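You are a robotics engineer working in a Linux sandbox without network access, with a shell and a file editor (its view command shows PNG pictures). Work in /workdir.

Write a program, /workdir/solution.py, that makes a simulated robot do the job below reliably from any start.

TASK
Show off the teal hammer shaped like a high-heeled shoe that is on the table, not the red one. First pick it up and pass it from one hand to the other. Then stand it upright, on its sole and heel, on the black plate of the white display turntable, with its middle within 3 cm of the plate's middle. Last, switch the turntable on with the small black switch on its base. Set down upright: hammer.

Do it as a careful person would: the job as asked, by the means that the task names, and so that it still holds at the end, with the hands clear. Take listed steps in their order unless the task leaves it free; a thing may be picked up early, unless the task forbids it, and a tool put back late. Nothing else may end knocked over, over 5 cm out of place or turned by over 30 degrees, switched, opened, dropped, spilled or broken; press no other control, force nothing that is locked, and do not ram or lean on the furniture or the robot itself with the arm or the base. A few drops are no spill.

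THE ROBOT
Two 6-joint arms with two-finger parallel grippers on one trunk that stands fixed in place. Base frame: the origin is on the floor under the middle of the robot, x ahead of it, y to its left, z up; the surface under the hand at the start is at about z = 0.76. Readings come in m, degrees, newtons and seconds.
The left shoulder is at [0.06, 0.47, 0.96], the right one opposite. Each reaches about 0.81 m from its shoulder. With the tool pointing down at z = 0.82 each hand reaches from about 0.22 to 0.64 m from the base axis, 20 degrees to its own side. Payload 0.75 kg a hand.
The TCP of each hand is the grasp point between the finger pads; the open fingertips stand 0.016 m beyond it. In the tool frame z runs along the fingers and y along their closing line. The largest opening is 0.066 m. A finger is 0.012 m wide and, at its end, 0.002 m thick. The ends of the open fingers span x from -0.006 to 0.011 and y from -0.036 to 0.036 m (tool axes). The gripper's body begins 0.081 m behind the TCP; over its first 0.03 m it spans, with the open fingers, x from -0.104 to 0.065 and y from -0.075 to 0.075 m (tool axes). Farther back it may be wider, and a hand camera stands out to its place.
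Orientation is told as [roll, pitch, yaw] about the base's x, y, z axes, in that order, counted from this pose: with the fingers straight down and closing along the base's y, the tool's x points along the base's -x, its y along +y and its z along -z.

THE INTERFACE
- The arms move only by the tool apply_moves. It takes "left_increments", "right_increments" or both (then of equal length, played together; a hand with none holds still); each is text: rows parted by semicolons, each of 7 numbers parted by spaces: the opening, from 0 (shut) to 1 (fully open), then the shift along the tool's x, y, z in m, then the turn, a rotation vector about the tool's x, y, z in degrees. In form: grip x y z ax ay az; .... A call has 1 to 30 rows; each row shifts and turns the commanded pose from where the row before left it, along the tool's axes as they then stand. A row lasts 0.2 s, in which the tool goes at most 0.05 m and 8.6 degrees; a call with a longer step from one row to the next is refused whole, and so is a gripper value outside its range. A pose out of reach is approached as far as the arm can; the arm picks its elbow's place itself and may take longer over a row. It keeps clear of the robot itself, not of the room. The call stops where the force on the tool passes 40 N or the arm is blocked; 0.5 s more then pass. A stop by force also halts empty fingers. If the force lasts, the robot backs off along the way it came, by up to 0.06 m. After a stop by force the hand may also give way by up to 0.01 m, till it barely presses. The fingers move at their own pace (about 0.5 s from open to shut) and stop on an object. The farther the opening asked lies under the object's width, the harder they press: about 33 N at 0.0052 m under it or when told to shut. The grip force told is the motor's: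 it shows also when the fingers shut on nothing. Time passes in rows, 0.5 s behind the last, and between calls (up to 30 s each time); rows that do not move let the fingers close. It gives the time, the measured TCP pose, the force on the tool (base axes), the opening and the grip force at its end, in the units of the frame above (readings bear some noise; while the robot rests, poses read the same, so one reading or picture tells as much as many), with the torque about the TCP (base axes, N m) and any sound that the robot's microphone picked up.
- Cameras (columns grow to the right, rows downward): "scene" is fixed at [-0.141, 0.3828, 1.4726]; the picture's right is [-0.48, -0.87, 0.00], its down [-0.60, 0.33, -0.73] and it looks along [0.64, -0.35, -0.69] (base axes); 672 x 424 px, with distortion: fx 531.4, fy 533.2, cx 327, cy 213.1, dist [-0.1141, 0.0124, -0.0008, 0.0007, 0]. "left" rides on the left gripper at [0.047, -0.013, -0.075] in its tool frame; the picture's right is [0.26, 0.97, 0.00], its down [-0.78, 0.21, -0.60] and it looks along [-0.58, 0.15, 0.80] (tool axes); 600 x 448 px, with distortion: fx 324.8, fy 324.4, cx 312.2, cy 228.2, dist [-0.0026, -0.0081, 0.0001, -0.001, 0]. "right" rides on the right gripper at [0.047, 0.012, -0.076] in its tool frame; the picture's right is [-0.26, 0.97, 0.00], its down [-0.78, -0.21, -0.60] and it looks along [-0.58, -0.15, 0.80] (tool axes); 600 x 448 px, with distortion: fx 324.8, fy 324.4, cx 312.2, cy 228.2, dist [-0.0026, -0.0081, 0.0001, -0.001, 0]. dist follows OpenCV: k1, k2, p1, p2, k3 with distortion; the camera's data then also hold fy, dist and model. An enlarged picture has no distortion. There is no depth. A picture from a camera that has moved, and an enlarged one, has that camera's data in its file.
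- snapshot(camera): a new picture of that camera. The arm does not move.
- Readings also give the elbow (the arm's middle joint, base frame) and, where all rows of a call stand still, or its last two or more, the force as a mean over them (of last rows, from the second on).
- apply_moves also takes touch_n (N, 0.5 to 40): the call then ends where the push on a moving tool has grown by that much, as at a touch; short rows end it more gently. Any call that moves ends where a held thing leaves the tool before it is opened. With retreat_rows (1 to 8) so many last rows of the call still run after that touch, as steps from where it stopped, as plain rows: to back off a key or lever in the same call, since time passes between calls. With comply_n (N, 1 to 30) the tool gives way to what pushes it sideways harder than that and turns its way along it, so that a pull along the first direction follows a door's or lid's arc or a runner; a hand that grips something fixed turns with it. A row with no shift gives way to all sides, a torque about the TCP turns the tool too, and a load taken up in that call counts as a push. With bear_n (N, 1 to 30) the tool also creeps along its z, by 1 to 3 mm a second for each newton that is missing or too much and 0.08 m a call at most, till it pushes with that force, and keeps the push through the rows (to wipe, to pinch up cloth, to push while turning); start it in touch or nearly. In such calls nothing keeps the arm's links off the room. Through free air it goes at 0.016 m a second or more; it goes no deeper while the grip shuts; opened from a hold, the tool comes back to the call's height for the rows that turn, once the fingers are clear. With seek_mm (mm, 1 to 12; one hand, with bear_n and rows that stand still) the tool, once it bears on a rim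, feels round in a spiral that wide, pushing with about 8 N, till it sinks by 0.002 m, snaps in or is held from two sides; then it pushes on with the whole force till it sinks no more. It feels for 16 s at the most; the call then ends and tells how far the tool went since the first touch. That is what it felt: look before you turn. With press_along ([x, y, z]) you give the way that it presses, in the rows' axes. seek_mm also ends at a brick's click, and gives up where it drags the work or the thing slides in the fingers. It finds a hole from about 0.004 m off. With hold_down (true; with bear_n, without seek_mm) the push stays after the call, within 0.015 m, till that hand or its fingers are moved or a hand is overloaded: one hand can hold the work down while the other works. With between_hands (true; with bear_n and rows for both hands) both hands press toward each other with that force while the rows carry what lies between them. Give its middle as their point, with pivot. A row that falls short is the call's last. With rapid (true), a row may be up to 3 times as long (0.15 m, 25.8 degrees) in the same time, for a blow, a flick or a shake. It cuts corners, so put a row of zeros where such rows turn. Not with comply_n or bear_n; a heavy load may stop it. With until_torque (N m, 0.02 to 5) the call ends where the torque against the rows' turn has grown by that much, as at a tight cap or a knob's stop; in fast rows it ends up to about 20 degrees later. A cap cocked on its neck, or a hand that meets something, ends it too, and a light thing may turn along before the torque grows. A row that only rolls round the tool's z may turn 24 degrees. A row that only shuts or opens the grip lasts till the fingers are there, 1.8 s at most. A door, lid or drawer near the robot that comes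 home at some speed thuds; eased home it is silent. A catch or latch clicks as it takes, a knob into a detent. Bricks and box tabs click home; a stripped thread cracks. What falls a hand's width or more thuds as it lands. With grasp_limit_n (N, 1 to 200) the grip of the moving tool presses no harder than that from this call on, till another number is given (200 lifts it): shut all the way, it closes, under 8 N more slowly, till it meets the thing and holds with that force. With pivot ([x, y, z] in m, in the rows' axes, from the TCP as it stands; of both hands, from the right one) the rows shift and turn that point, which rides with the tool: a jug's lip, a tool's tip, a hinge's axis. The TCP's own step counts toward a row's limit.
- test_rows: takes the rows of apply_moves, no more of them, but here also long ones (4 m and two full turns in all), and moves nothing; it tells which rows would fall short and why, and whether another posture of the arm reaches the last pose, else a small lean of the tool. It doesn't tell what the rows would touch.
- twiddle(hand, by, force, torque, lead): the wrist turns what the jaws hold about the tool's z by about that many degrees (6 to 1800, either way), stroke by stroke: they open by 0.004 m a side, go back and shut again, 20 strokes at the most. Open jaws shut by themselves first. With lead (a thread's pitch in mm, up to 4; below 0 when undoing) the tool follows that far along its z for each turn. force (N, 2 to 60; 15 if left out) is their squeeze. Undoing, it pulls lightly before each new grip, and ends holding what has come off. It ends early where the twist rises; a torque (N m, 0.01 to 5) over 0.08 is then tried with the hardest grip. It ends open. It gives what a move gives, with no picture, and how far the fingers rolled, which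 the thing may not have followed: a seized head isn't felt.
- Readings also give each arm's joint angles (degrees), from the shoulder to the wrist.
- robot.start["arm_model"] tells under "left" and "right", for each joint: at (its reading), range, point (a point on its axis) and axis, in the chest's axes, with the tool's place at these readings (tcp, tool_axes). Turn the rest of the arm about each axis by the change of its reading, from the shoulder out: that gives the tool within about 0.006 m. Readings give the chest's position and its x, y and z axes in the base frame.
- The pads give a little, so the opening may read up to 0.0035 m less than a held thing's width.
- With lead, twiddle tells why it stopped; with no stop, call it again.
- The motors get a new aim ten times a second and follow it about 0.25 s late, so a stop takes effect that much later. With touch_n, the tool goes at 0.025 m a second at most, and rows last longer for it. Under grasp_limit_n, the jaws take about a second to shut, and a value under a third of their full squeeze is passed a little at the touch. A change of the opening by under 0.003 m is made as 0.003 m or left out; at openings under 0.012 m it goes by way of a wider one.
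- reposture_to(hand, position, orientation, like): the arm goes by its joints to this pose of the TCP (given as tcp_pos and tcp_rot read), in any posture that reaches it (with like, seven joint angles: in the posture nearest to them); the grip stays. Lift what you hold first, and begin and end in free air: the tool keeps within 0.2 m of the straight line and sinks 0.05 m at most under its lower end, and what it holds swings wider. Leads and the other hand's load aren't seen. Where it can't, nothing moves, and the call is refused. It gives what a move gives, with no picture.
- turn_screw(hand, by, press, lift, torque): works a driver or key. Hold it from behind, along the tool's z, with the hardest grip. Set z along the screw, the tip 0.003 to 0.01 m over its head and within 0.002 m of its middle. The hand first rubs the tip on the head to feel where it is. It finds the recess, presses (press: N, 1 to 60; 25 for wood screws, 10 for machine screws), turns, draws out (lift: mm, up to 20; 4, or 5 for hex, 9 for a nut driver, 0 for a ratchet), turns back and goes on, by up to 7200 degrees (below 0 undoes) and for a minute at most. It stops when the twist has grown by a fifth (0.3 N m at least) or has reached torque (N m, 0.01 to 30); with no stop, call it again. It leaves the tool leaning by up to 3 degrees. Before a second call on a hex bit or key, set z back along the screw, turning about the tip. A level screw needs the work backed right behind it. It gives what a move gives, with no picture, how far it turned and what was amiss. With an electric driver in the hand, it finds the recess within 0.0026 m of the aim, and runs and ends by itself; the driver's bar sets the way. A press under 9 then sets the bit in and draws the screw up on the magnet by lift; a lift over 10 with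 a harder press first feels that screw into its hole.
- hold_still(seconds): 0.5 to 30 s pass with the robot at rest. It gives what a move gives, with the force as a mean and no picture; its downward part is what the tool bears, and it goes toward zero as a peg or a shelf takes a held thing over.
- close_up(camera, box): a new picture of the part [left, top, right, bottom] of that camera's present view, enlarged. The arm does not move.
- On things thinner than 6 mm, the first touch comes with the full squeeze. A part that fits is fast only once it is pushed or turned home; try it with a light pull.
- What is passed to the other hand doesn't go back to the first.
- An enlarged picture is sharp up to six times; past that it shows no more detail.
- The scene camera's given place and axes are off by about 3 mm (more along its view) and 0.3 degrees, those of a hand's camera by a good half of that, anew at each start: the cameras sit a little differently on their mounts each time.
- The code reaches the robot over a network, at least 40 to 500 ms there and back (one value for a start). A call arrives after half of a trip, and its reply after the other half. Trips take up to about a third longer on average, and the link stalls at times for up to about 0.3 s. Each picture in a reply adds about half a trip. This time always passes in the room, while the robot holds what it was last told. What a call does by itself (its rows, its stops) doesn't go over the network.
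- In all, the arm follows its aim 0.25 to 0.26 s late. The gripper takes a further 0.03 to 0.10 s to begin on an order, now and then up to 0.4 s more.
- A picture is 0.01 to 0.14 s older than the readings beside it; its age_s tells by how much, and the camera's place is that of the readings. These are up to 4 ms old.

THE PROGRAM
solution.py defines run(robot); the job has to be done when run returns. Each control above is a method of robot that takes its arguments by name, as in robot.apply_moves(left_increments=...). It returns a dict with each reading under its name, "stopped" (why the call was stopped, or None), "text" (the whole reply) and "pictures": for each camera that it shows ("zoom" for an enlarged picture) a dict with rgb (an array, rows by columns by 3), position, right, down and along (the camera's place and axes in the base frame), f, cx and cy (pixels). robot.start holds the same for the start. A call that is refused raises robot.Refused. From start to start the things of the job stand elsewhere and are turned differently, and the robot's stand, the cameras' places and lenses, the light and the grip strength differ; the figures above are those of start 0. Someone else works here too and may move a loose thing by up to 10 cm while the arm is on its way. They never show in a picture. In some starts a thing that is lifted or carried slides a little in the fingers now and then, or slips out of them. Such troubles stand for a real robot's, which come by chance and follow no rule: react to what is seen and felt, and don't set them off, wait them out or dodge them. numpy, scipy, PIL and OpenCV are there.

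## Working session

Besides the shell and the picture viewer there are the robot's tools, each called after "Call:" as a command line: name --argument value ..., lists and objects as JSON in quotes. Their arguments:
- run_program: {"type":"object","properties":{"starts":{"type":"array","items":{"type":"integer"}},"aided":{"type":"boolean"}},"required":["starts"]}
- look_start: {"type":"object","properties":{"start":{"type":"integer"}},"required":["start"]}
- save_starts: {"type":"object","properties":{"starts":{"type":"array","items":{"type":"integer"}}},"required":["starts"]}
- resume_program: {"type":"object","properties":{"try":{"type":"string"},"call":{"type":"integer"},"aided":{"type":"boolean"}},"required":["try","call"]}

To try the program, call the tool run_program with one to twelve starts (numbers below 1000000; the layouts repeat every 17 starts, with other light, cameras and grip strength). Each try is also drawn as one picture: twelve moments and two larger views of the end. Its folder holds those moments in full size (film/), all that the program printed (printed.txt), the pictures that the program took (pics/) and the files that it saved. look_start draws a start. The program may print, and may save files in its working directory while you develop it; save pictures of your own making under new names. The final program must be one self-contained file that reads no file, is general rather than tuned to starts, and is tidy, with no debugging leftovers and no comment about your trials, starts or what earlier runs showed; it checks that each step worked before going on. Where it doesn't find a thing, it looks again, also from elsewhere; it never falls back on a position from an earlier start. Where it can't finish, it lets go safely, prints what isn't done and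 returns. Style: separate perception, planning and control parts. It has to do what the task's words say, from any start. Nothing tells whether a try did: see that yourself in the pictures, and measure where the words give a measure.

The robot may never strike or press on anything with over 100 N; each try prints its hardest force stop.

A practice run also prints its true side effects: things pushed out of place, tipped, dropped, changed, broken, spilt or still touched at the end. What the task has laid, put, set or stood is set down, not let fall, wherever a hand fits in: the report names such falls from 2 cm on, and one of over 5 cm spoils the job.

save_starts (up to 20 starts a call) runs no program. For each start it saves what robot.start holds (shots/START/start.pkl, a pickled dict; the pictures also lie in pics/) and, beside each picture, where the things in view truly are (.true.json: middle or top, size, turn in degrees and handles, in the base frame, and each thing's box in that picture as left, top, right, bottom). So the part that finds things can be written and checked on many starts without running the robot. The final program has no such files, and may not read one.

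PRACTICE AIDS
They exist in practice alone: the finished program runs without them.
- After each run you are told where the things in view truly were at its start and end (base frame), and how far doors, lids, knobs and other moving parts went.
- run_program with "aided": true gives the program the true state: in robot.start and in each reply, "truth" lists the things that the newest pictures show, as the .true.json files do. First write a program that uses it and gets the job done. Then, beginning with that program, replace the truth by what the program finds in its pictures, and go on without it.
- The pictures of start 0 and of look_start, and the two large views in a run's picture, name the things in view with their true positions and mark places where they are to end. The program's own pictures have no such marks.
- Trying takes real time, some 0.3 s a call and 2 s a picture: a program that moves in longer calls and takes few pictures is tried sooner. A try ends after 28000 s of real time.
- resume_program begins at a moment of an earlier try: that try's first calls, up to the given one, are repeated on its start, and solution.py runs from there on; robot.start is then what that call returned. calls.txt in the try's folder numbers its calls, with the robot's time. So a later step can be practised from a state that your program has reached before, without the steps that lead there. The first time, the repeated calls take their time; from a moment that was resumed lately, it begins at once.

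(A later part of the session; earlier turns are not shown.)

```bash
cd /workdir && cat src/c_vision.py src/d_search.py
```

```text
# ======================================================================================
# Perception
# ======================================================================================

class View:
    """One picture, its camera, the robot's parts that may be in the way, and each pixel's shades."""

    def __init__(self, picture, correction=np.eye(4), screens=np.zeros((0, 8, 3))):
        self.focal = np.array([picture["f"], picture.get("fy", picture["f"])], float)
        self.centre = np.array([picture["cx"], picture["cy"]], float)
        axes = np.column_stack([picture["right"], picture["down"], picture["along"]])
        self.pose = correction @ pose(picture["position"], Rotation.from_matrix(axes).as_matrix())
        self.rgb = np.ascontiguousarray(picture["rgb"], np.uint8)
        self.size = np.array(self.rgb.shape[1::-1])
        self.distortion = np.array(picture.get("dist", np.zeros(5)), float)
        smooth = cv2.GaussianBlur(self.rgb.astype(np.float32), (0, 0), 0.7)
        red, green, blue = np.moveaxis(smooth, -1, 0)
        cool = np.minimum(green, blue) - red - np.maximum(0, blue - 1.35 * green)
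        self.shades = np.dstack([np.clip((90 - smooth.max(-1)) / 70, 0, 1),
                                 np.clip(0.77 - 2.3 * (red - blue) / (red + 20), 0, 1),
                                 smooth.min(-1) / 160,
                                 np.clip(3.0 * cool / (green + 25), 0, 1),
                                 np.clip(3.0 * (red - np.maximum(green, blue)) / (red + 20) - 0.8, 0, 1)])
        self.screens = planes(apply(inverse(self.pose), screens))

    def pixels(self, local):
        """Pixels of points given in the camera's frame."""
        flat = local[..., :2] / np.maximum(local[..., 2:], 1e-4)
        return flat * self.focal + self.centre

    def rays(self, pixels):
        flat = (np.asarray(pixels, float) - self.centre) / self.focal
        return np.concatenate([flat, np.ones_like(flat[..., :1])], -1)

    def distorted(self, pixels):
        """Where ideal pixels lie in the picture as it was taken."""
        x, y = np.moveaxis((pixels - self.centre) / self.focal, -1, 0)
        k1, k2, p1, p2, k3 = self.distortion
        r2 = x * x + y * y
        gain = 1 + r2 * (k1 + r2 * (k2 + r2 * k3))
        bent = np.stack([x * gain + 2 * p1 * x * y + p2 * (r2 + 2 * x * x),
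                         y * gain + 2 * p2 * x * y + p1 * (r2 + 2 * y * y)], -1)
        return np.where(r2[..., None] < 2.0, bent * self.focal + self.centre, -99.0)

    def locate(self, points):
        """Where points of the room lie in the picture as it was taken."""
        return self.distorted(self.pixels(apply(inverse(self.pose), points)))

    def point_at(self, pixel, height):
        """The point at a height that a pixel of the picture shows; None if it looks away from that height."""
        ideal = np.asarray(pixel, float)
        for _ in range(6):
            ideal = ideal + pixel - self.distorted(ideal)
        ray = self.pose[:3, :3] @ self.rays(ideal)
        reach = (height - self.pose[2, 3]) / ray[2]
        return self.pose[:3, 3] + reach * ray if reach > 0 else None

    def contains(self, pixels, margin=2):
        real = self.distorted(pixels)
        return np.all((real >= margin) & (real < self.size - 1 - margin), -1)

    def shows(self, local):
        """Which points, given in the camera's frame, lie in the picture with nothing known in the way."""
        return self.contains(self.pixels(local), 3) & ~screened(self.screens, local, 0.002)

    def sample(self, colours, paths):
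        """The shade of each path's colour along that path of ideal pixels."""
        real = self.distorted(paths).astype(np.float32)
        values = cv2.remap(self.shades, real, None, cv2.INTER_LINEAR, borderMode=cv2.BORDER_REPLICATE)
        return values[np.arange(len(paths)), :, colours - BLACK]


def cast(triangles, colours, rays):
    """Colour class and depth of the nearest triangle (camera frame) along each ray."""
    a, b, c = triangles.transpose(1, 0, 2)
    planes = np.stack([np.cross(b, c), np.cross(c, a), np.cross(a, b)])
    volume = np.sum(a * planes[0], -1)
    real = np.abs(volume) > 1e-13
    planes = (planes[:, real] / volume[real, None]).astype(np.float32)
    u, v, w = (rays.astype(np.float32) @ plane.T for plane in planes)
    nearness = np.where((u >= 0) & (v >= 0) & (w >= 0), u + v + w, 0)
    best = nearness.argmax(1)
    nearest = nearness[np.arange(len(rays)), best]
    return np.where(nearest > 0, colours[real][best], NOTHING), 1 / np.maximum(nearest, 1e-6)


@dataclass
class Outline:
    """Points on the visible borders of a thing's coloured faces."""
    points: np.ndarray      # in the thing's frame
    normals: np.ndarray     # in the picture, pointing out of the coloured face
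    colours: np.ndarray
    shown: float            # share of the borders that neither the robot hides nor the frame cuts off


def outline(mesh, in_camera, view, count=260):
    local = apply(in_camera, mesh.vertices)
    triangles = local[mesh.faces]
    facing = np.sum(triangles[:, 0] * np.cross(triangles[:, 1], triangles[:, 2]), -1) > 0
    first, second = mesh.edge_faces.T
    border = (first == second) | (facing[first] != facing[second]) | (mesh.colours[first] != mesh.colours[second])
    edges = mesh.edges[border & (local[mesh.edges, 2].min(1) > 0.01)]
    ends = view.pixels(local[edges])
    along = ends[:, 1] - ends[:, 0]
    lengths = np.linalg.norm(along, axis=1)
    reach = np.cumsum(np.minimum(lengths, 200) * view.contains(ends, -100).any(1))
    if not len(reach) or reach[-1] < 1:
        return None
    marks = (np.arange(2 * count) + 0.5) * reach[-1] / (2 * count)
    which = np.searchsorted(reach, marks)
    shares = 1 - ((reach[which] - marks) / np.minimum(lengths[which], 200))[:, None]
    points = mesh.vertices[edges[which, 0]] * (1 - shares) + mesh.vertices[edges[which, 1]] * shares
    seen = apply(in_camera, points)
    pixels = view.pixels(seen)
    normals = along[which, ::-1] * [1, -1] / lengths[which, None]
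    (ahead, ahead_depth), (behind, behind_depth) = (
        cast(triangles, mesh.colours, view.rays(pixels + side * 0.3 * normals)) for side in (1, -1))
    colours = np.maximum(ahead, behind)
    real = (ahead != behind) & (colours > PLAIN) & (colours < MIXED)
    real &= np.minimum(ahead_depth, behind_depth) > seen[:, 2] - 0.002
    good = real & view.shows(seen)
    normals = np.where((ahead == colours)[:, None], -normals, normals)
    return Outline(points[good], normals[good], colours[good], good.sum() / real.sum()) if good.sum() > 5 else None


def find_borders(view, pixels, line, reach):
    """For each outline point: how far along its normal the picture's border lies, and how sharp it is."""
    step = max(0.5, reach / 12)
    offsets = np.arange(-18, 19) * step
    path = pixels[:, None] + offsets[None, :, None] * line.normals[:, None]
    profile = view.sample(line.colours, path)
    drop = (profile[:, :-4] + profile[:, 1:-3] - profile[:, 3:-1] - profile[:, 4:]) / 2
    offsets = offsets[2:-2]
    best = np.argmax((np.minimum(drop, 0.6) + 0.1 * drop) * np.exp(-0.5 * (offsets / (1.2 * reach)) ** 2), 1)
    rows = np.arange(len(pixels))
    for _ in range(3):
        best = np.clip(best, 1, len(offsets) - 2)
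        best = best + np.argmax(drop[rows[:, None], best[:, None] + [-1, 0, 1]], 1) - 1
    best = np.clip(best, 1, len(offsets) - 2)
    before, peak, after = (drop[rows, best + k] for k in (-1, 0, 1))
    between = np.clip(0.5 * (before - after) / np.minimum(before - 2 * peak + after, -1e-6), -1, 1)
    return offsets[best] + between * step, peak


@dataclass
class Fit:
    """Where a thing was seen, and how well its outline met the picture."""
    pose: np.ndarray
    match: float            # share of the shown outline that lies on a border in the picture
    shown: float            # share of the outline that is in sight, summed over the views

    def passes(self, match):
        return self.match > match and self.shown > 0.2


NO_FIT = Fit(np.eye(4), 0.0, 0.0)
FOUND, TRACKED = 0.62, 0.5      # the match that a search must reach, and a fit near a known pose


@dataclass
class Leeway:
    """How far a guess may be off along and about the axes of a frame; by default the base's, at the thing's middle."""
    shift: tuple
    turn: tuple
    frame: np.ndarray = None


def align(mesh, guess, views, leeway, reaches=(12, 9, 6, 4, 3, 2.5, 2.5), start=None):
    """Move a thing's pose till its outline lies on the borders in the views, looking less far in each round."""
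    frame = pose(apply(guess, mesh.middle)) if leeway.frame is None else leeway.frame
    axes, middle = frame[:3, :3], apply(inverse(guess), frame[:3, 3])
    scale = np.concatenate([np.broadcast_to(leeway.shift, 3), np.broadcast_to(leeway.turn, 3)])
    fit = Fit(guess if start is None else start, 0.0, 0.0)
    for reach in reaches:
        pivot = apply(fit.pose, middle)
        slopes, gaps, sharp, shown = [np.zeros((0, 6))], [np.zeros(0)], [np.zeros(0)], 0.0
        for view in views:
            to_camera = inverse(view.pose)
            line = outline(mesh, to_camera @ fit.pose, view)
            if line is None:
                continue
            shown += line.shown
            points = apply(fit.pose, line.points)
            local = apply(to_camera, points)
            gap, sharpness = find_borders(view, view.pixels(local), line, reach)
            flat = line.normals * view.focal / local[:, 2:]
            push = np.column_stack([flat, -np.sum(flat * local[:, :2], 1) / local[:, 2]]) @ view.pose[:3, :3].T
            slopes.append(np.hstack([push @ axes, np.radians(np.cross(points - pivot, push)) @ axes]) * scale)
            gaps.append(gap)
            sharp.append(sharpness)
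        slopes, gaps, sharp = map(np.concatenate, (slopes, gaps, sharp))
        if len(gaps) < 15:
            return NO_FIT
        drift = np.concatenate([(pivot - frame[:3, 3]) @ axes, turn_between(guess, fit.pose) @ axes]) / scale
        step = np.zeros(6)
        for tolerance in reach * np.array([1.0, 0.6, 0.4, 0.3]):
            weights = np.clip(sharp / 0.15 - 0.5, 0, 1) / (1 + ((gaps - slopes @ step) / tolerance) ** 2) ** 2
            weighted = slopes.T * weights / reach ** 2
            step = np.linalg.solve(weighted @ slopes + np.eye(6), weighted @ gaps - drift)
        match = np.mean((sharp > 0.1) & (np.abs(gaps - slopes @ step) < 0.7 * reach))
        shift, turn = (step * scale).reshape(2, 3) @ axes.T
        fit = Fit(shifted(turned(fit.pose, turn, pivot), shift), match, shown)
    return fit


def slide(mesh, guess, view, radius):
    """Slide the guess across the picture to where its outline has the most contrast."""
    in_camera = inverse(view.pose) @ guess
    line = outline(mesh, in_camera, view, 70)
    if line is None or len(line.points) < 12:
        return 0.0, guess
    local = apply(in_camera, line.points)
    step = max(1.5, radius / 12)
    grid = np.mgrid[-radius:radius + 0.1:step, -radius:radius + 0.1:step].reshape(2, -1).T
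    pixels = view.distorted(view.pixels(local))
    contrast = 0
    for side in (1, -1):
        column, row = np.moveaxis((pixels - side * max(2.0, step) * line.normals)[:, None] + grid + 0.5, -1, 0).astype(int)
        column, row = np.clip(column, 0, view.size[0] - 1), np.clip(row, 0, view.size[1] - 1)
        contrast = contrast + side * view.shades[row, column, line.colours[:, None] - BLACK]
    scores = np.clip(contrast, -0.4, 0.4).mean(0) / 0.4
    best = scores.argmax()
    offset = view.pose[:3, :2] @ (grid[best] / view.focal) * np.median(local[:, 2])
    return scores[best] * line.shown ** 0.25, shifted(guess, offset)


def resting(up):
    """The shoe at rest on the ground under the origin, with this direction of its own pointing up."""
    across = unit(np.cross(up, (1, 0, 0)))
    lying = pose(turn=np.array([np.cross(across, unit(up)), across, unit(up)]))
    return shifted(lying, [*-apply(lying, SHOE.middle)[:2], -apply(lying, SHOE.vertices)[:, 2].min()])


UPRIGHT = [np.eye(4)]
ON_ITS_SIDE = [resting((0.13, side * 0.99, 0.07)) for side in (1, -1)]
FALLEN = ON_ITS_SIDE + [resting((-0.39, 0, -0.92))]
TOE_AND_HEEL = np.array([(0.052, 0, 0.016), (-0.069, 0, 0.045)])
LEVEL = Leeway((0.02, 0.02, 0.001), (0.5, 0.5, 15))
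ANYHOW = Leeway((0.02, 0.02, 0.006), (15, 15, 15))
NEAR_REACHES = (20, 14, 9, 6, 4.5, 4.5)


def best(fits):
    return max(fits, key=lambda fit: fit.match * min(fit.shown, 0.5) ** 0.5, default=NO_FIT)


def leading(scored, count):
    return [guess for _, guess in sorted(scored, key=lambda entry: -entry[0])[:count]]


def pixel_span(view, point, length):
    return length * view.focal[0] / np.linalg.norm(point - view.pose[:3, 3])


def search_turntable(view):
    """Best fit of the turntable anywhere on the table."""
    spots = [np.array([x, y, TABLE_HEIGHT]) for x in np.arange(0.28, 0.75, 0.08) for y in np.arange(-0.56, 0.6, 0.08)]
    rough = [slide(TURNTABLE, pose(spot, (0, 0, 180)), view, pixel_span(view, spot, 0.05))
             for spot in spots if view.contains(view.pixels(apply(inverse(view.pose), spot)), -20)]
    scored = []
    for guess in leading(rough, 2):
        spot = view.point_at(view.locate(guess[:3, 3]), TABLE_HEIGHT)
        if spot is not None:
            scored += [slide(TURNTABLE, pose(spot, (0, 0, yaw)), view, pixel_span(view, spot, 0.008))
                       for yaw in range(0, 360, 10)]
    return best(align(TURNTABLE, guess, [view], LEVEL) for guess in leading(scored, 3))


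def patches(view, colour):
    """Middles of the patches of a colour that could be part of a shoe on the table, the largest first."""
    _, _, stats, middles = cv2.connectedComponentsWithStats((view.shades[..., colour - BLACK] > 0.4).astype(np.uint8))
    found = []
    for area, middle in sorted(zip(stats[1:, cv2.CC_STAT_AREA], middles[1:]), key=lambda entry: -entry[0]):
        point = view.point_at(middle, TABLE_HEIGHT + 0.03)
        if point is not None and 0.15 < point[0] < 0.72 and abs(point[1]) < 0.7:
            if 0.007 < np.sqrt(area) / pixel_span(view, point, 1.0) < 0.07:
                found.append(middle)
    return found


def guess_shoe(view, turntable, rests, mesh, colour):
    """Scored poses of rest, on the table or on the plate, that put toe or heel on a patch of its colour."""
    scored = []
    for middle, rest, part, raised in product(patches(view, colour)[:3], rests, TOE_AND_HEEL, (False, True)):
        spot = view.point_at(middle, turntable[2, 3] + raised * PLATE_HEIGHT + apply(rest, part)[2])
        for yaw in range(0, 360, 15) if spot is not None else ():
            guess = pose(turn=(0, 0, yaw)) @ rest
            guess = shifted(guess, spot - apply(guess, part))
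            distance = flat_distance(apply(guess, mesh.middle), turntable[:3, 3])
            if distance < PLATE_RADIUS + 0.02 if raised else distance > PLATE_RADIUS:
                score, slid = slide(mesh, guess, view, pixel_span(view, spot, 0.018))
                spot_seen = view.point_at(view.locate(apply(slid, part)), spot[2])
                if spot_seen is not None:
                    scored.append((score, shifted(guess, spot_seen - spot)))
    return scored


def search_shoe(view, turntable):
    """Best fit of the teal shoe: standing, else lying flat, else propped up on something."""
    fits, scored = [], []
    for rests, leeway, count in ((UPRIGHT, LEVEL, 3), (FALLEN, LEVEL, 5), ([], ANYHOW, 10)):
        scored += guess_shoe(view, turntable, rests, SHOE, TEAL)
        fits += [align(SHOE, guess, [view], leeway) for guess in leading(scored, count)]
        if best(fits).match > 0.85:
            break
    return best(fits)


def search_red_shoe(view, turntable):
    guesses = leading(guess_shoe(view, turntable, UPRIGHT, RED_SHOE, RED), 8)
    return best(align(RED_SHOE, guess, [view], LEVEL) for guess in guesses)


def track(mesh, guesses, views, leeway):
    """Fit a thing that is near one of the guesses, which are first slid across the first view."""
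    radius = min(110.0, pixel_span(views[0], apply(guesses[0], mesh.middle), 3 * np.max(leeway.shift)))
    slid = [(slide(mesh, guess, views[0], radius), guess) for guess in guesses]
    starts = [(guesses[0], guesses[0]), *leading([(score, (guess, start)) for (score, start), guess in slid], 3)]
    return best(align(mesh, guess, views, leeway, NEAR_REACHES, start) for guess, start in starts)


class Eyes:
    """Takes pictures and tells where the things are in them."""

    def __init__(self, robot, arms):
        self.robot, self.arms = robot, arms
        self.overview = View(robot.start["pictures"]["scene"])
        self.lens_offsets = {arm.side: self.lens_offset(arm) for arm in arms}

    def lens_offset(self, arm):
        """How far a hand's camera sits from its given place, told by where it sees its own fingers."""
        view = View(self.robot.start["pictures"][arm.side])
        fit = align(finger_mesh(arm.opening), arm.reading, [view], Leeway(0.004, 0.1), NEAR_REACHES)
        offset = -(inverse(arm.reading) @ fit.pose)[:3, 3]
        return offset if fit.match > 0.4 and np.linalg.norm(offset) < 0.009 else np.zeros(3)

    def view(self, picture, carrier=None, shoe=None):
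        """A picture from the scene camera or a carrying arm's, with the arms and perhaps the shoe in the way."""
        screens = [arm.parts()[:2] if arm is carrier else arm.parts() for arm in self.arms]
        screens = np.concatenate(screens if shoe is None else [*screens, apply(shoe, SHOE_PARTS)])
        if carrier is None:
            return View(picture, screens=screens)
        return View(picture, carrier.pose @ pose(self.lens_offsets[carrier.side]) @ inverse(carrier.reading), screens)

    def picture(self, camera):
        return self.robot.snapshot(camera=camera)["pictures"][camera]

    def enlarged(self, point, radius=0.12):
        size = self.overview.size
        half = size / size[1] * min(pixel_span(self.overview, point, radius), size[1] / 2 - 1)
        middle = np.clip(self.overview.locate(point), half, size - half)
        box = [int(value) for value in (*(middle - half), *(middle + half))]
        return self.robot.close_up(camera="scene", box=box)["pictures"]["zoom"]

    def from_hand(self, arm):
        return self.view(self.picture(arm.side), arm)

    def close_up(self, point):
        return self.view(self.enlarged(point))

    def confirm(self, mesh, known):
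        """Whether the scene camera sees a thing at rest where it is known."""
        fit = align(mesh, known, [self.close_up(apply(known, mesh.middle))], LEVEL)
        return fit.passes(FOUND) and close(known, fit.pose, 0.006, 5)

    def find(self, mesh, search, near=None):
        """Look where a thing last was, then over the whole table, then through the hands' cameras."""
        if near is not None:
            fit = search(self.close_up(apply(near, mesh.middle)))
            if fit.match > 0.8 and fit.shown > 0.7:
                return fit.pose
        fit = search(self.view(self.picture("scene")))
        if fit.match > 0.45:
            fit = best([fit, search(self.close_up(apply(fit.pose, mesh.middle)))])
        for arm in self.arms:
            if not fit.passes(FOUND):
                fit = search(self.from_hand(arm))
        return fit.pose if fit.passes(FOUND) else None

    def plate_turns(self, turntable):
        """Whether anything on the plate changes between two pictures while the robot rests."""
        spots = np.mgrid[-0.07:0.07:0.0015, -0.07:0.07:0.0015].reshape(2, -1).T
        spots = apply(turntable, np.insert(spots[np.hypot(*spots.T) < 0.07], 2, PLATE_HEIGHT, 1))
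        brightness = []
        for wait in (0.5, 1.0):
            self.robot.hold_still(seconds=wait)
            view = self.close_up(turntable[:3, 3] + PLATE_HEIGHT * UP)
            column, row = np.clip(view.locate(spots), 0, view.size - 1).astype(int).T
            brightness.append(cv2.GaussianBlur(view.rgb.max(-1).astype(np.float32), (0, 0), 1.5)[row, column])
        change = brightness[1] - brightness[0]
        return np.sum(np.abs(change - np.median(change)) > 25) >= 4
```

```bash
cd /workdir && cat src/e_kinematics.py src/z_run.py dev/tail.py dev/drop.py dev/sum.py dev/sub.py; ls runs; cat runs/014_start8/notes.txt | cut -c1-220 | head -150
```

```text
# ======================================================================================
# Planning
# ======================================================================================

POINTING_DOWN = np.diag([-1.0, 1.0, -1.0])
WIDE = 0.066


class Kinematics:
    """Closed-form model of one arm with its elbow up.

    The joints are waist, shoulder, elbow, forearm roll, wrist bend and wrist roll. The usable ranges
    keep away from the stops, from the stretched arm and from the straight wrist.
    """
    USABLE = np.array([(-150, 150), (-80, 76), (18, 160), (-165, 165), (12, 122), (-168, 168)])

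    def __init__(self, start, side):
        model = start["arm_model"][side]
        points = np.array(model["point"]) @ np.array(start["chest axes"]) + start["chest position"]
        self.shoulder = points[1]
        self.upper = np.linalg.norm(points[3] - points[1])
        self.fore = np.linalg.norm(points[5] - points[3])
        self.hand = np.linalg.norm(np.array(model["tcp"]) - model["point"][5])

    def links(self, waist, lean, bow):
        """Elbow, wrist and the forearm's axes."""
        upper, fore = Rotation.from_euler("ZY", [(waist, lean), (waist, lean + bow)], degrees=True).as_matrix()
        elbow = self.shoulder + self.upper * upper[:, 2]
        return elbow, elbow + self.fore * fore[:, 2], fore

    def tool(self, joints):
        _, wrist, fore = self.links(*joints[:3])
        axes = fore @ Rotation.from_euler("ZYZ", joints[3:], degrees=True).as_matrix()
        return pose(wrist + self.hand * axes[:, 2], axes)

    def joints(self, tool):
        """Joint angles for a pose of the tool; out of reach, those of the arm stretched towards it."""
        reach = tool[:3, 3] - self.hand * tool[:3, 2] - self.shoulder
        span = np.linalg.norm(reach)
        inner, bow = np.degrees(np.arccos(np.clip([
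            (self.upper ** 2 + span ** 2 - self.fore ** 2) / (2 * self.upper * span),
            (span ** 2 - self.upper ** 2 - self.fore ** 2) / (2 * self.upper * self.fore)], -1, 1)))
        arm = heading(reach), angle_between(reach, UP) - inner, bow
        local = self.links(*arm)[2].T @ tool[:3, :3]
        return np.array([*arm, heading(local[:, 2]), angle_between(local[:, 2], UP), heading(local[2] * [-1, 1, 1])])

    def margin(self, joints):
        return min(np.min(joints - self.USABLE[:, 0]), np.min(self.USABLE[:, 1] - joints))

    def parts(self, tool, opening):
        """The hand's convex parts, then the forearm and the upper arm, in the room."""
        elbow, wrist, _ = self.links(*self.joints(tool)[:3])
        return np.concatenate([apply(tool, hand_parts(opening)),
                               [beam(elbow, wrist, 0.035), beam(self.shoulder, elbow, 0.04)]])


def tool_pose(position, azimuth=0.0, tilt=0.0, roll=0.0):
    """The tool pointing down, then tilted so that it points towards the azimuth."""
    axes = Rotation.from_euler("ZYZ", [azimuth, -tilt, roll], degrees=True).as_matrix() @ POINTING_DOWN
    return pose(position, axes)


def backed(tool, distance):
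    return tool @ pose((0, 0, -distance))


MOST_STEPS, MOST_TROUBLES = 60, 20


def run(robot):
    job = Job(robot)
    troubles = 0
    for _ in range(MOST_STEPS):
        try:
            job.advance()
        except Trouble as trouble:
            print(f"Trouble: {trouble}.")
            troubles += 1
        if job.done:
            print("The shoe has been passed and stands on the turning plate.")
            return
        if troubles == MOST_TROUBLES:
            break
    job.give_up()
import pickle as _pickle, time as _time, traceback as _tb
np.set_printoptions(precision=4, suppress=True, linewidth=200)
_L = {}
class Logged:
    def __init__(self, robot):
        self._r = robot; self.start = robot.start; self.Refused = robot.Refused; self.n = 0; self.time = 0; self.last = None
        self._keep('start', {}, robot.start)
    def _keep(self, name, args, reply):
        self.time = reply.get('time', self.time); self.last = reply
        with open('log.pkl', 'ab') as f: _pickle.dump(('', name, args, reply), f)
    def __getattr__(self, name):
        def call(**k):
            r = getattr(self._r, name)(**k); self.n += 1; self._keep(name, k, r); return r
        return call
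def note(*a):
    with open('notes.txt', 'a') as f: print('%3d %5.1f' % (_L['r'].n, _L['r'].time), *a, file=f)
def mm(v): return (np.asarray(v) * 1000).round(1)
def ps(T): return '%s %s' % (T[:3, 3].round(4), Rotation.from_matrix(T[:3, :3]).as_euler('xyz', degrees=True).round(1))
def truth():
    c = [t for t in _L['r'].last.get('truth', []) if t['name'] == 'shoe hammer' and t['centre'][1] > -0.1]
    return ' '.join('TRUE %s yaw %s tilt %s' % (t['centre'], t['yaw'], t['tilt']) for t in c)
def draw(view, mesh, T, img=None, col=(255, 255, 0)):
    img = view.rgb.copy() if img is None else img; C = inverse(view.pose) @ T; o = outline(mesh, C, view, 200)
    if o is not None:
        for p in view.distorted(view.pixels(apply(C, o.points))): cv2.circle(img, (int(round(p[0])), int(round(p[1]))), 1, col, -1)
    return img
_wrapv = View.__init__
def _vinit(self, *a, **k): _wrapv(self, *a, **k); self.made = (a, k)
View.__init__ = _vinit
_track = track
def track(mesh, guesses, views, *a, **k):
    f = _track(mesh, guesses, views, *a, **k); g = guesses[0]
    name = 'shoe' if mesh is SHOE else 'tt'
    note('   track', name, 'm %.2f sh %.2f' % (f.match, f.shown), 'd', mm(apply(f.pose, mesh.middle) - apply(g, mesh.middle)), turn_between(g, f.pose).round(1),
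         *(['| belief', apply(g, mesh.middle).round(4), round(heading(g[:3, 0]), 1), round(angle_between(g[:3, 2], UP), 1), truth()] if mesh is SHOE else []))
    _L['k'] = _L.get('k', 0) + 1
    for k, v in enumerate(views): cv2.imwrite('tr_%03d_%s%d.jpg' % (_L['r'].n, name, k), draw(v, mesh, f.pose)[..., ::-1])
    with open('tracks.pkl', 'ab') as o: _pickle.dump((_L['r'].n, name, f.pose, f.match, [v.made for v in views]), o)
    return f
def _wrap(cls, name, before=None, after=None):
    old = getattr(cls, name)
    def new(self, *a, **k):
        if before: before(self, *a, **k)
        r = old(self, *a, **k)
        if after: after(self, r, *a, **k)
        return r
    setattr(cls, name, new)
def _follow(self, r, route, **k):
    last = _L['r'].last
    note('      move', self.side, len(route), 'miss', mm(self.pose[:3, 3] - route[-1][:3, 3]), turn_between(route[-1], self.pose).round(1), 'op', self.opening, 'F', last[self.side + '_wrist_force'], [x for x in last if 'reach' in x or 'sound' in x and note('SOUND', last[x])] or '')
_wrap(Arm, 'follow', after=_follow)
_wrap(Arm, 'correct', after=lambda s, r, *a: note('   bias', s.side, mm((inverse(s.reading) @ s.pose)[:3, 3]), turn_between(np.eye(4), inverse(s.reading) @ s.pose).round(1)))
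_wrap(Arm, 'set_grip', after=lambda s, r, o: note('  grip', s.side, o, s.opening))
_wrap(Arm, 'lower_till_it_bears', before=lambda s, *a: note('  lower', s.side), after=lambda s, r, *a: note('  bears at', ps(s.pose @ s.held)))
_wrap(Job, 'check_hold', after=lambda s, r, arm, *a: note('   held', arm.side, r, ps(inverse(arm.held) @ pose(turn=POINTING_DOWN))))
_wrap(Job, 'pick', before=lambda s, arm, g: note('PICK', arm.side, ps(g.tool @ pose(turn=POINTING_DOWN)), g.opening))
_wrap(Job, 'pass_over', before=lambda s, p: note('PASS', round(p.ease, 2), ps(p.shoe), ps(p.taker.tool @ pose(turn=POINTING_DOWN))))
_wrap(Job, 'put', before=lambda s, arm, p, *a: note('PUT', arm.side, ps(p)))
_wrap(Job, 'flip_switch', before=lambda s, on: note('SWITCH', on))
_wrap(Job, 'travel', before=lambda s, arm, g: note('  travel', arm.side, g[:3, 3].round(3)))
_wrap(Job, 'watch', before=lambda s, *a: note('  watch'))
_wrap(Job, 'find_red_shoe', after=lambda s, r: note('red', None if s.planner.red_shoe is None else ps(s.planner.red_shoe)))
_wrap(Eyes, 'find', after=lambda s, r, mesh, *a: note('FOUND', 'shoe' if mesh is SHOE else 'tt', None if r is None else (ps(r), apply(r, mesh.middle).round(4).tolist()), truth() if mesh is SHOE else ''))
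_wrap(Eyes, 'confirm', after=lambda s, r, *a: note('confirm', r))
_wrap(Eyes, 'plate_turns', after=lambda s, r, *a: note('TURNS', r))
_wrap(Eyes, 'lens_offset', after=lambda s, r, arm: note('lens', arm.side, mm(r)))
_wrap(Trouble, '__init__', after=lambda s, r, *a: note('TROUBLE', *a))
_run = run
def run(robot):
    _L['r'] = Logged(robot)
    try: _run(_L['r'])
    except Exception: note(_tb.format_exc()); raise
    note('END')
# test only: let the shoe fall once, tilted, then go on with the job
def _drop_setup(job, robot):
    rng = np.random.default_rng(int(abs(robot.start['left_tcp_pos'][0]) * 1e4 + abs(robot.start['pictures']['scene']['position'][0]) * 1e4))
    L = job.left
    while L.held is None:
        try: job.advance()
        except Trouble: pass
    S = L.pose @ L.held
    for k in range(200):
        roll = rng.choice([-1, 1]) * rng.uniform(30, 50); yaw = rng.uniform(-70, 100)
        G = pose((np.clip(S[0, 3], 0.38, 0.47), max(S[1, 3], job.planner.turntable[1, 3] + 0.22), 0.8), (0, 0, yaw)) @ pose(turn=(roll, 0, 0))
        if job.planner.reach('left', [G @ inverse(L.held), backed(G @ inverse(L.held), 0.08)]) > 0.2: break
    note('DROP', roll, yaw)
    job.travel(L, G @ inverse(L.held)); L.set_grip(WIDE); L.back_off()
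def run(robot):
    job = Job(robot); _drop_setup(job, robot)
    for _ in range(14):
        try: job.advance()
        except Trouble as trouble: print(f"Trouble: {trouble}.")
        if job.done: print('done'); return
    job.give_up()
import sys,glob,re
for d in sorted(glob.glob(f'/workdir/runs/{sys.argv[1]}*')):
    try: L=open(d+'/notes.txt').read().splitlines()
    except Exception: continue
    out=[];mins=[]
    for l in L:
        w=l.split()
        if len(w)<3: out.append(l); continue
        if w[2] in('PICK','PUT'): out.append('%s:%s-%s'%(w[0],w[2],w[3][0]))
        elif w[2] in('PASS','SWITCH','END'): out.append(w[0]+':'+w[2])
        elif w[2]=='TROUBLE': out.append(w[0]+':!'+' '.join(w[3:])[:60]+'!')
        elif w[2]=='confirm' and w[3]=='False': out.append(w[0]+':unconfirmed')
        elif w[2]=='Traceback': out.append('CRASH')
        elif w[2]=='track':
            if float(w[5])<0.65: out.append('%s:(%s %s)'%(w[0],w[3],w[5]))
            elif w[3]=='shoe':
                v=[float(x) for x in re.search(r'd \[(.*?)\]',l).group(1).split()]
        elif w[2]=='held':
            v=[float(x) for x in re.search(r'\[(.*?)\]',l).group(1).split()]
            if mins and mins[0]==w[3] and max(abs(a-b) for a,b in zip(v,mins[1]))>0.005 and int(w[0])-mins[2]<9: out.append('%s:slid%s%s'%(w[0],w[3][0],[round((a-b)*1000) for a,b in zip(v,mins[1])]))
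            mins=[w[3],v,int(w[0])]
    print(d.split('/')[-1],' '.join(out))
def sub(path, old, new, cnt=1):
    path='/workdir/'+path
    s=open(path).read(); assert s.count(old)>=1,(path,old); open(path,'w').write(s.replace(old,new) if cnt==0 else s.replace(old,new,cnt))
def between(path, start, end, new):
    path='/workdir/'+path
    s=open(path).read(); a=s.index(start); b=s.index(end,a) if end else len(s); open(path,'w').write(s[:a]+new+s[b:])
002_start8
003_start0
003_start10
003_start15
003_start16
003_start6
003_start8
004_start0
005_start0
005_start8
006_start8
007_start3
008_start8
010_start0
011_start6
012_start1
012_start2
012_start3
012_start4
012_start5
012_start7
013_start11
013_start12
013_start13
013_start14
013_start16
013_start2
013_start4
013_start9
014_start10
014_start4
014_start6
014_start8
  0   0.0 lens left [2.2 5.2 0.1]
  0   0.0 lens right [-2.2 -2.2  1.7]
  2   0.0 FOUND tt ('[0.4687 0.0401 0.76  ] [ -0.    0.  179.6]', [0.4488, 0.0402, 0.7805]) 
  3   0.0    track tt m 0.99 sh 0.80 d [-0.7 11.6 -4.1] [-1.2 -0.1  5.5]
  3   0.0    bias right [ 3.6 -6.  -3.1] [-1.2  0.2  5.5]
  4   0.0 red [ 0.3694 -0.2175  0.76  ] [0. 0. 1.]
  6   0.0 FOUND shoe ('[0.3694 0.3296 0.7601] [-0.  -0.  -0.2]', [0.37, 0.3297, 0.7981]) TRUE [0.369, 0.334, 0.798] yaw 0.0 tilt 0
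  6   0.0   travel right [ 0.28 -0.3   1.04]
  7   8.2       move right 22 miss [ 0.9 -1.2 -0.4] [ 0.4 -0.  -0.1] op 0.066 F [10.9, 9.5, 7.1] 
  7   8.2 PICK left [-0.031   0.      0.0383] [ 0. 30.  0.] 0.066
  7   8.2   grip left 0.066 0.066
  7   8.2   travel left [0.357 0.33  0.88 ]
  8  10.8       move left 10 miss [ 2.2 -1.2 -1.1] [-0.2 -0.1  0. ] op 0.066 F [3.9, -2.1, 5.4] 
  9  10.8    track shoe m 0.99 sh 1.00 d [-1.4  7.1 -0.3] [2.  0.3 4.4] | belief [0.37   0.3297 0.7981] -0.2 0.1 TRUE [0.369, 0.334, 0.798] yaw 0.0 tilt 0
  9  10.8    bias left [-0.2 -3.5 -0.7] [-0.5 -0.3  4.8]
 10  12.0       move left 2 miss [-1.1 -0.5  1.7] [-0.4 -0.1 -0.3] op 0.066 F [3.4, -1.3, 5.5] 
 11  12.0    track shoe m 0.98 sh 0.74 d [ 0.3  0.  -0.5] [-0.1 -0.2  0. ] | belief [0.37   0.3297 0.7981] -0.2 0.1 TRUE [0.369, 0.334, 0.798] yaw 0.0 tilt 0
 11  12.0    bias left [ 0.3 -3.6 -1. ] [-0.5 -0.1  4.8]
 12  13.2       move left 2 miss [-0.4  0.2 -0.8] [0.3 0.  0.3] op 0.066 F [4.9, 0.1, 4.8] 
 13  13.2    track shoe m 0.98 sh 0.72 d [-0.3 -0.1 -0.4] [-0.1  0.1  0.1] | belief [0.37   0.3297 0.7981] -0.2 0.1 TRUE [0.369, 0.334, 0.798] yaw 0.0 tilt 0
 13  13.2    bias left [ 0.2 -3.4 -1.4] [-0.7 -0.2  4.9]
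 14  14.3       move left 2 miss [-0.3 -0.   1.1] [ 0.1  0.1 -0.1] op 0.066 F [4.5, -0.7, 5.9] 
 15  14.3    track shoe m 0.95 sh 0.62 d [0.  0.4 0.1] [-0.  -0.  -0.1] | belief [0.37   0.3297 0.7981] -0.2 0.1 TRUE [0.369, 0.334, 0.798] yaw 0.0 tilt 0
 15  14.3    bias left [ 0.1 -3.8 -1.3] [-0.6 -0.2  4.8]
 16  15.9       move left 2 miss [-0.5  0.  -0.5] [-0.   0.1  0.1] op 0.0234 F [6.1, -0.8, 8.7] 
 16  15.9   grip left 0.0 0.0234
 17  15.9    track shoe m 1.00 sh 0.40 d [ 0.1 -0.1  0.3] [ 0.1 -0.3 -0.2] | belief [0.37   0.3297 0.7981] -0.2 0.1 TRUE [0.369, 0.334, 0.798] yaw 0.0 tilt 0
 17  15.9    held left None [-0.0319 -0.0005  0.0387] [-0.1 30.5  0.3]
 18  18.1       move left 7 miss [-1.6  0.1 -6.7] [0.4 0.7 0. ] op 0.0234 F [-1.3, 0.6, -12.4] 
 18  18.1 DROP 33.124324844968825 -19.762132112545537
 18  18.1   travel left [0.343 0.321 0.832]
 19  21.5       move left 8 miss [1.5 0.5 3.6] [-0.3 -0.6  0.1] op 0.0234 F [-12.1, 10.8, -0.3] 
 20  22.7       move left 2 miss [ 0.2 -0.1  0.1] [ 0. -0.  0.] op 0.066 F [-6.3, 5.6, 1.2] 
 20  22.7   grip left 0.066 0.066
 21  24.1       move left 4 miss [-0.4  0.4  1.6] [ 0.1 -0.  -0.2] op 0.066 F [-14.1, 12.0, 0.8] 
 21  24.1   travel left [0.28 0.3  1.04]
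 22  28.4       move left 19 miss [ 0.5 -0.7  0.8] [-0.  -0.1 -0.1] op 0.066 F [10.9, -8.9, 6.1] 
 23  28.4 confirm True
 27  31.3 TURNS False
 28  31.3 FOUND shoe ('[0.3975 0.3375 0.7801] [-86.   -7.4  -0.9]', [0.3985, 0.3755, 0.7828]) TRUE [0.397, 0.382, 0.782] yaw 0.0 tilt 86
 28  31.3 PICK left [-0.068  -0.008   0.0294] [  0.   35.  -82.5] 0.04
 29  38.8       move left 2 miss [-1.1  0.9 -0.5] [-0.1 -0.   0.4] op 0.0399 F [8.6, -5.7, 3.5] 
 29  38.8   grip left 0.04 0.0399
 29  38.8   travel left [0.33  0.445 0.812]
 31  47.0       move left 35 miss [ 0.7 -3.7  1. ] [-0.9  0.2 -0.7] op 0.0399 F [-6.6, -3.5, 6.4] 
 32  47.0    track shoe m 0.64 sh 0.84 d [ 4.6  0.9 -0.7] [-0.1 -0.3  0.4] | belief [0.3985 0.3755 0.7828] -0.9 86.1 TRUE [0.397, 0.382, 0.782] yaw 0.0 tilt 86
 32  47.0    bias left [-3.6 -3.7  1.9] [1.  0.3 4.8]
 33  48.2       move left 2 miss [ 1.8  2.4 -2.4] [ 0. -0. -0.] op 0.0399 F [10.3, 4.5, -10.4] 
 34  48.2    track shoe m 0.72 sh 0.83 d [-0.6 -1.   0.8] [-0.8  0.7 -0.5] | belief [0.3985 0.3755 0.7828] -0.9 86.1 TRUE [0.397, 0.382, 0.782] yaw 0.0 tilt 86
 34  48.2    bias left [-2.8 -3.9  2.5] [0.2 1.  5.1]
 35  49.4       move left 2 miss [4.5 0.9 6. ] [ 0.  -1.1  0.8] op 0.0409 F [2.7, 7.7, 14.7] 
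 36  50.1       move left 1 miss [4.4 0.5 5. ] [-0.1 -1.   0.9] op 0.0416 F [-4.1, 4.1, 27.2] 
 37  50.9       move left 1 miss [4.6 0.5 4.3] [-0.1 -0.5  0.8] op 0.0422 F [-9.1, 2.2, 35.5] 
 38  52.2       move left 1 miss [-12.2  -2.1 -12.9] [ 0.8  1.8 -1.9] op 0.0406 F [5.3, 3.9, 4.4] 
 39  53.1       move left 2 miss [-3.9 -1.9 -3.3] [-0.3  1.1 -0.6] op 0.0406 F [-4.9, -1.8, -10.2] 
 40  53.9       move left 1 miss [ 0.7 -0.2  0.8] [-0.2  0.   0. ] op 0.0406 F [1.0, 0.1, -9.5] 
 41  53.9    track shoe m 0.17 sh 0.77 d [-0.9 -0.6  5.4] [ 0.2 -0.   0. ] | belief [0.3985 0.3755 0.7828] -0.9 86.1 TRUE [0.388, 0.338, 0.782] yaw -11.0 tilt 86
 41  53.9 TROUBLE the shoe isn't seen where it was
 41  53.9   grip left 0.04 0.0406
 42  55.3       move left 3 miss [-1.9 -0.8  0.8] [ 0.1 -0.3  0.4] op 0.0403 F [-2.4, -2.3, -9.6] 
 43  56.9       move left 5 miss [ 1.7 -0.6  0.3] [-0.4 -0.1  0. ] op 0.0403 F [-1.6, -2.3, -9.7] 
 43  56.9   travel left [0.28 0.3  1.04]
 45  64.6       move left 33 miss [-1.3  1.6 -4.7] [ 0.9 -0.  -0. ] op 0.0403 F [2.0, 0.0, -9.6] 
 46  64.6 confirm True
 50  67.5 TURNS False
 51  67.5 FOUND shoe ('[0.3804 0.2943 0.7801] [-86.   -7.4 -12.6]', [0.389, 0.3313, 0.7828]) TRUE [0.389, 0.338, 0.782] yaw -12.0 tilt 86
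 51  67.5 PICK left [-0.068  -0.008   0.0294] [  0.   35.  -82.5] 0.04
 51  67.5   grip left 0.04 0.0403
 51  67.5   travel left [0.336 0.414 0.812]
 53  77.0       move left 35 miss [ 1.9 -2.7  3.3] [-0.4 -0.2 -0.2] op 0.0403 F [-3.3, -2.1, 5.8] 
 54  77.0    track shoe m 0.67 sh 0.83 d [ 3.3  3.7 -3.5] [-0.1  2.   2. ] | belief [0.389  0.3313 0.7828] -12.6 86.1 TRUE [0.389, 0.338, 0.782] yaw -12.0 tilt 86
 54  77.0    bias left [-4.4 -2.9  2.1] [0.4 1.1 5.2]
 55  78.2       move left 2 miss [ 0.8  2.  -1.8] [-0.2  0.2 -0.1] op 0.0403 F [12.4, 5.0, -9.2] 
 56  78.2    track shoe m 0.69 sh 0.81 d [ 0.1 -0.5  1.6] [-0.2  0.1 -0.2] | belief [0.389  0.3313 0.7828] -12.6 86.1 TRUE [0.389, 0.338, 0.782] yaw -12.0 tilt 86
 56  78.2    bias left [-3.  -3.6  3. ] [0.2 1.3 5.2]
 57  79.4       move left 2 miss [3.1 0.9 5.1] [ 0.2 -0.7  0.6] op 0.0413 F [4.6, 6.0, 12.9] 
 58  80.1       move left 1 miss [ 3.1 -0.1  4.2] [-0.  -0.7  0.7] op 0.0419 F [-2.9, 5.7, 22.6] 
 59  81.0       move left 1 miss [-4.6 -0.9 -5.3] [-0.   0.7 -0.8] op 0.0406 F [-6.7, 0.9, 9.5] 
 60  81.8       move left 1 miss [-3.8 -1.3 -4.9] [ 0.1  0.9 -0.4] op 0.0406 F [-3.0, -1.1, -9.6] 
 61  82.6       move left 1 miss [ 0.2 -0.1  1. ] [ 0.1 -0.2 -0.1] op 0.0406 F [-3.5, -1.0, -9.6] 
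 62  82.6    track shoe m 0.14 sh 0.74 d [-2.  -0.4  4.6] [0.2 0.1 0.1] | belief [0.389  0.3313 0.7828] -12.6 86.1 TRUE [0.376, 0.305, 0.782] yaw -17.0 tilt 86
 62  82.6 TROUBLE the shoe isn't seen where it was
 62  82.6   grip left 0.04 0.0406
 63  83.9       move left 3 miss [-2.5 -1.1 -0.4] [-0.   0.1  0.2] op 0.0403 F [-3.9, -2.0, -9.4] 
 64  85.3       move left 4 miss [ 1.4 -1.3 -1.3] [-0.5  0.1  0.2] op 0.0403 F [-0.7, -2.9, -10.6] 
 64  85.3   travel left [0.28 0.3  1.04]
 66  93.1       move left 33 miss [-1.5  3.9 -1. ] [ 1.2 -0.4 -0.4] op 0.0403 F [2.0, -0.1, -8.4] 
 67  93.1 confirm True
 71  96.0 TURNS False
 72  96.0 FOUND shoe ('[0.3646 0.2622 0.7801] [-86.   -7.5 -17.8]', [0.3765, 0.2982, 0.7828]) TRUE [0.376, 0.305, 0.782] yaw -17.0 tilt 86
 72  96.0 PICK left [-0.068  -0.008   0.0294] [  0.   35.  -82.5] 0.04
 72  96.0   grip left 0.04 0.0403
 72  96.0   travel left [0.331 0.385 0.812]
 74 105.5       move left 35 miss [ 0.9 -6.   2.9] [-0.9  0.4 -0.1] op 0.0403 F [-10.0, -2.7, 6.4] 
 75 105.5    track shoe m 0.67 sh 0.81 d [ 3.9  3.2 -3.6] [1.1 1.3 1.9] | belief [0.3765 0.2982 0.7828] -17.8 86.1 TRUE [0.376, 0.305, 0.782] yaw -17.0 tilt 86
 75 105.5    bias left [-3.3 -3.2  2.2] [0.7 0.  5. ]
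 76 106.7       move left 2 miss [ 0.7  1.4 -2.3] [-0.2 -0.3  0.2] op 0.0403 F [11.6, 2.7, -9.8] 
 77 106.7    track shoe m 0.75 sh 0.83 d [-0.5 -0.3  0.8] [-0.8  0.7 -0.1] | belief [0.3765 0.2982 0.7828] -17.8 86.1 TRUE [0.376, 0.305, 0.782] yaw -17.0 tilt 86
 77 106.7    bias left [-2.8 -3.3  2.8] [0.2 1.  5.4]
 78 107.8       move left 2 miss [4.  0.8 5.5] [-0.  -0.9  0.5] op 0.0413 F [6.8, 6.2, 15.1] 
 79 108.6       move left 1 miss [4.2 0.3 4.7] [-0.2 -0.8  0.8] op 0.0419 F [6.0, 7.2, 23.4] 
 80 109.3       move left 1 miss [-5.8 -0.8 -7.4] [ 0.4  0.9 -0.8] op 0.0406 F [4.8, 2.1, 4.6] 
 81 110.1       move left 1 miss [-5.3 -0.9 -4.6] [ 0.3  1.2 -0.6] op 0.0406 F [-3.2, -1.6, -9.4] 
 82 111.0       move left 1 miss [ 1.2 -0.2  0.8] [-0.2 -0.2  0. ] op 0.0406 F [-4.2, -1.0, -8.4] 
 83 111.0    track shoe m 0.18 sh 0.79 d [-0.6 -0.7  4.7] [ 0.1 -0.1  0. ] | belief [0.3765 0.2982 0.7828] -17.8 86.1 TRUE [0.359, 0.27, 0.782] yaw -26.0 tilt 86
 83 111.0 TROUBLE the shoe isn't seen where it was
 83 111.0   grip left 0.04 0.0406
 84 112.3       move left 3 miss [-2.3 -0.1 -1.4] [-0.4 -0.1  0.1] op 0.0403 F [-3.8, -1.3, -9.5] 
 85 114.0       move left 5 miss [ 0.8 -2.4  2.3] [ 0.2  0.3 -0.2] op 0.0403 F [-1.8, -2.4, -9.8] 
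 85 114.0   travel left [0.28 0.3  1.04]
 87 121.8       move left 33 miss [-0.3  3.  -2.2] [ 0.8 -0.2  0.2] op 0.0403 F [1.6, -0.4, -10.1] 
 88 121.8 confirm True
 92 124.8 TURNS False
 93 124.8 FOUND shoe ('[0.3406 0.23   0.7801] [-86.   -7.4 -27.3]', [0.3583, 0.2636, 0.7828]) TRUE [0.359, 0.27, 0.782] yaw -27.0 tilt 86
 93 124.8 PICK left [-0.068  -0.008   0.0294] [  0.   35.  -82.5] 0.04
 93 124.8   grip left 0.04 0.0403
 93 124.8   travel left [0.328 0.357 0.812]
 95 134.4       move left 35 miss [ 1.8 -4.1  2.7] [-0.5 -0.5  0.1] op 0.0403 F [-4.3, 0.3, 5.6] 
 96 134.4    track shoe m 0.66 sh 0.83 d [ 3.9  2.3 -3.6] [1.2 1.2 2. ] | belief [0.3583 0.2636 0.7828] -27.3 86.0 TRUE [0.359, 0.27, 0.782] yaw -27.0 tilt 86
 96 134.4    bias left [-3.1 -2.5  1.8] [ 0.7 -0.1  5.1]
 97 135.6       move left 2 miss [ 1.7  1.2 -2.8] [-0.3  0.4 -0.1] op 0.0403 F [12.7, 1.3, -9.5] 
 98 135.6    track shoe m 0.68 sh 0.83 d [ 0.1 -0.4  1.1] [-0.6  0.3 -0.2] | belief [0.3583 0.2636 0.7828] -27.3 86.0 TRUE [0.359, 0.27, 0.782] yaw -26.0 tilt 86
 98 135.6    bias left [-2.4 -3.2  2.4] [0.5 0.6 5.1]
 99 136.7       move left 2 miss [3.3 1.3 4.9] [-0.  -0.6  0.9] op 0.0416 F [5.9, 5.7, 13.7] 
100 138.3       move left 1 miss [-3.2 -0.4 -3.7] [ 0.4  0.2 -0.8] op 0.0409 F [-3.6, 0.6, 5.6] 
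101 139.1       move left 1 miss [-2.9 -0.4 -2.5] [-0.1  0.7 -0.2] op 0.0413 F [-4.5, -1.5, -8.4] 
102 139.9       move left 1 miss [-1.  -0.3  0.3] [-0.2  0.2 -0. ] op 0.0413 F [-3.0, -1.1, -8.8] 
103 139.9    track shoe m 0.17 sh 0.78 d [-2.4  0.5  4.4] [0.2 0.  0.1] | belief [0.3583 0.2636 0.7828] -27.3 86.0 TRUE [0.335, 0.24, 0.782] yaw -34.0 tilt 86
103 139.9 TROUBLE the shoe isn't seen where it was
103 139.9   grip left 0.04 0.0413
104 141.2       move left 3 miss [-0.6 -1.4 -0.5] [ 0.2 -0.2  0.3] op 0.0413 F [-3.3, -1.6, -10.3] 
105 142.8       move left 5 miss [-0.8  0.7  0.1] [-0.4  0.1  0. ] op 0.0413 F [-1.8, -2.0, -9.6] 
105 142.8   travel left [0.28 0.3  1.04]
107 150.6       move left 33 miss [ 0.1  0.8 -0.3] [ 1.1 -0.5  0.1] op 0.0413 F [3.6, -1.7, -6.2] 
108 150.6 confirm True
112 153.5 TURNS False
113 153.5 FOUND shoe ('[0.3118 0.2031 0.7801] [-86.   -7.4 -35.6]', [0.3342, 0.2338, 0.7828]) TRUE [0.335, 0.24, 0.782] yaw -35.0 tilt 86
113 153.5 PICK left [-0.068  -0.008   0.0294] [  0.   35.  -82.5] 0.04
113 153.5   grip left 0.04 0.0413
113 153.5   travel left [0.318 0.33  0.812]
115 162.9       move left 34 miss [ 1.4 -4.1  2.3] [-0.5 -0.3 -0.3] op 0.0413 F [4.9, -0.3, 5.3] 
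116 162.9    track shoe m 0.64 sh 0.83 d [ 3.6  2.  -2.8] [0.6 2.3 1.7] | belief [0.3342 0.2338 0.7828] -35.6 86.0 TRUE [0.335, 0.24, 0.782] yaw -35.0 tilt 86
116 162.9    bias left [-3.6 -2.5  2.3] [0.2 1.2 5.4]
117 164.0       move left 2 miss [ 0.5  1.1 -1.8] [-0.1  0.2 -0.1] op 0.0413 F [12.3, -0.1, -9.0] 
118 164.0    track shoe m 0.70 sh 0.84 d [-0.4 -0.7  1.1] [ 0.1 -0.  -0.2] | belief [0.3342 0.2338 0.7828] -35.6 86.0 TRUE [0.335, 0.24, 0.782] yaw -35.0 tilt 86
118 164.0    bias left [-2.1 -3.   2.6] [-0.   1.1  5.3]
119 165.2       move left 2 miss [ 3.  -0.2  5.5] [-0.3 -0.7  0.6] op 0.0419 F [6.8, 3.4, 11.1] 
120 166.0       move left 1 miss [ 3.  -0.5  5.1] [-0.4 -0.5  0.7] op 0.0416 F [-7.3, 7.7, 24.2] 
121 166.7       move left 1 miss [ 3.1 -0.7  5. ] [-0.4 -0.5  0.6] op 0.0416 F [-9.0, 11.8, 35.5] 
122 167.7 TROUBLE the left arm was stopped: stopped in row 1 (left hand): the force on the tool passed its limit at 40 N (the readings are from after the stop); the commanded pose is now the measured one
```

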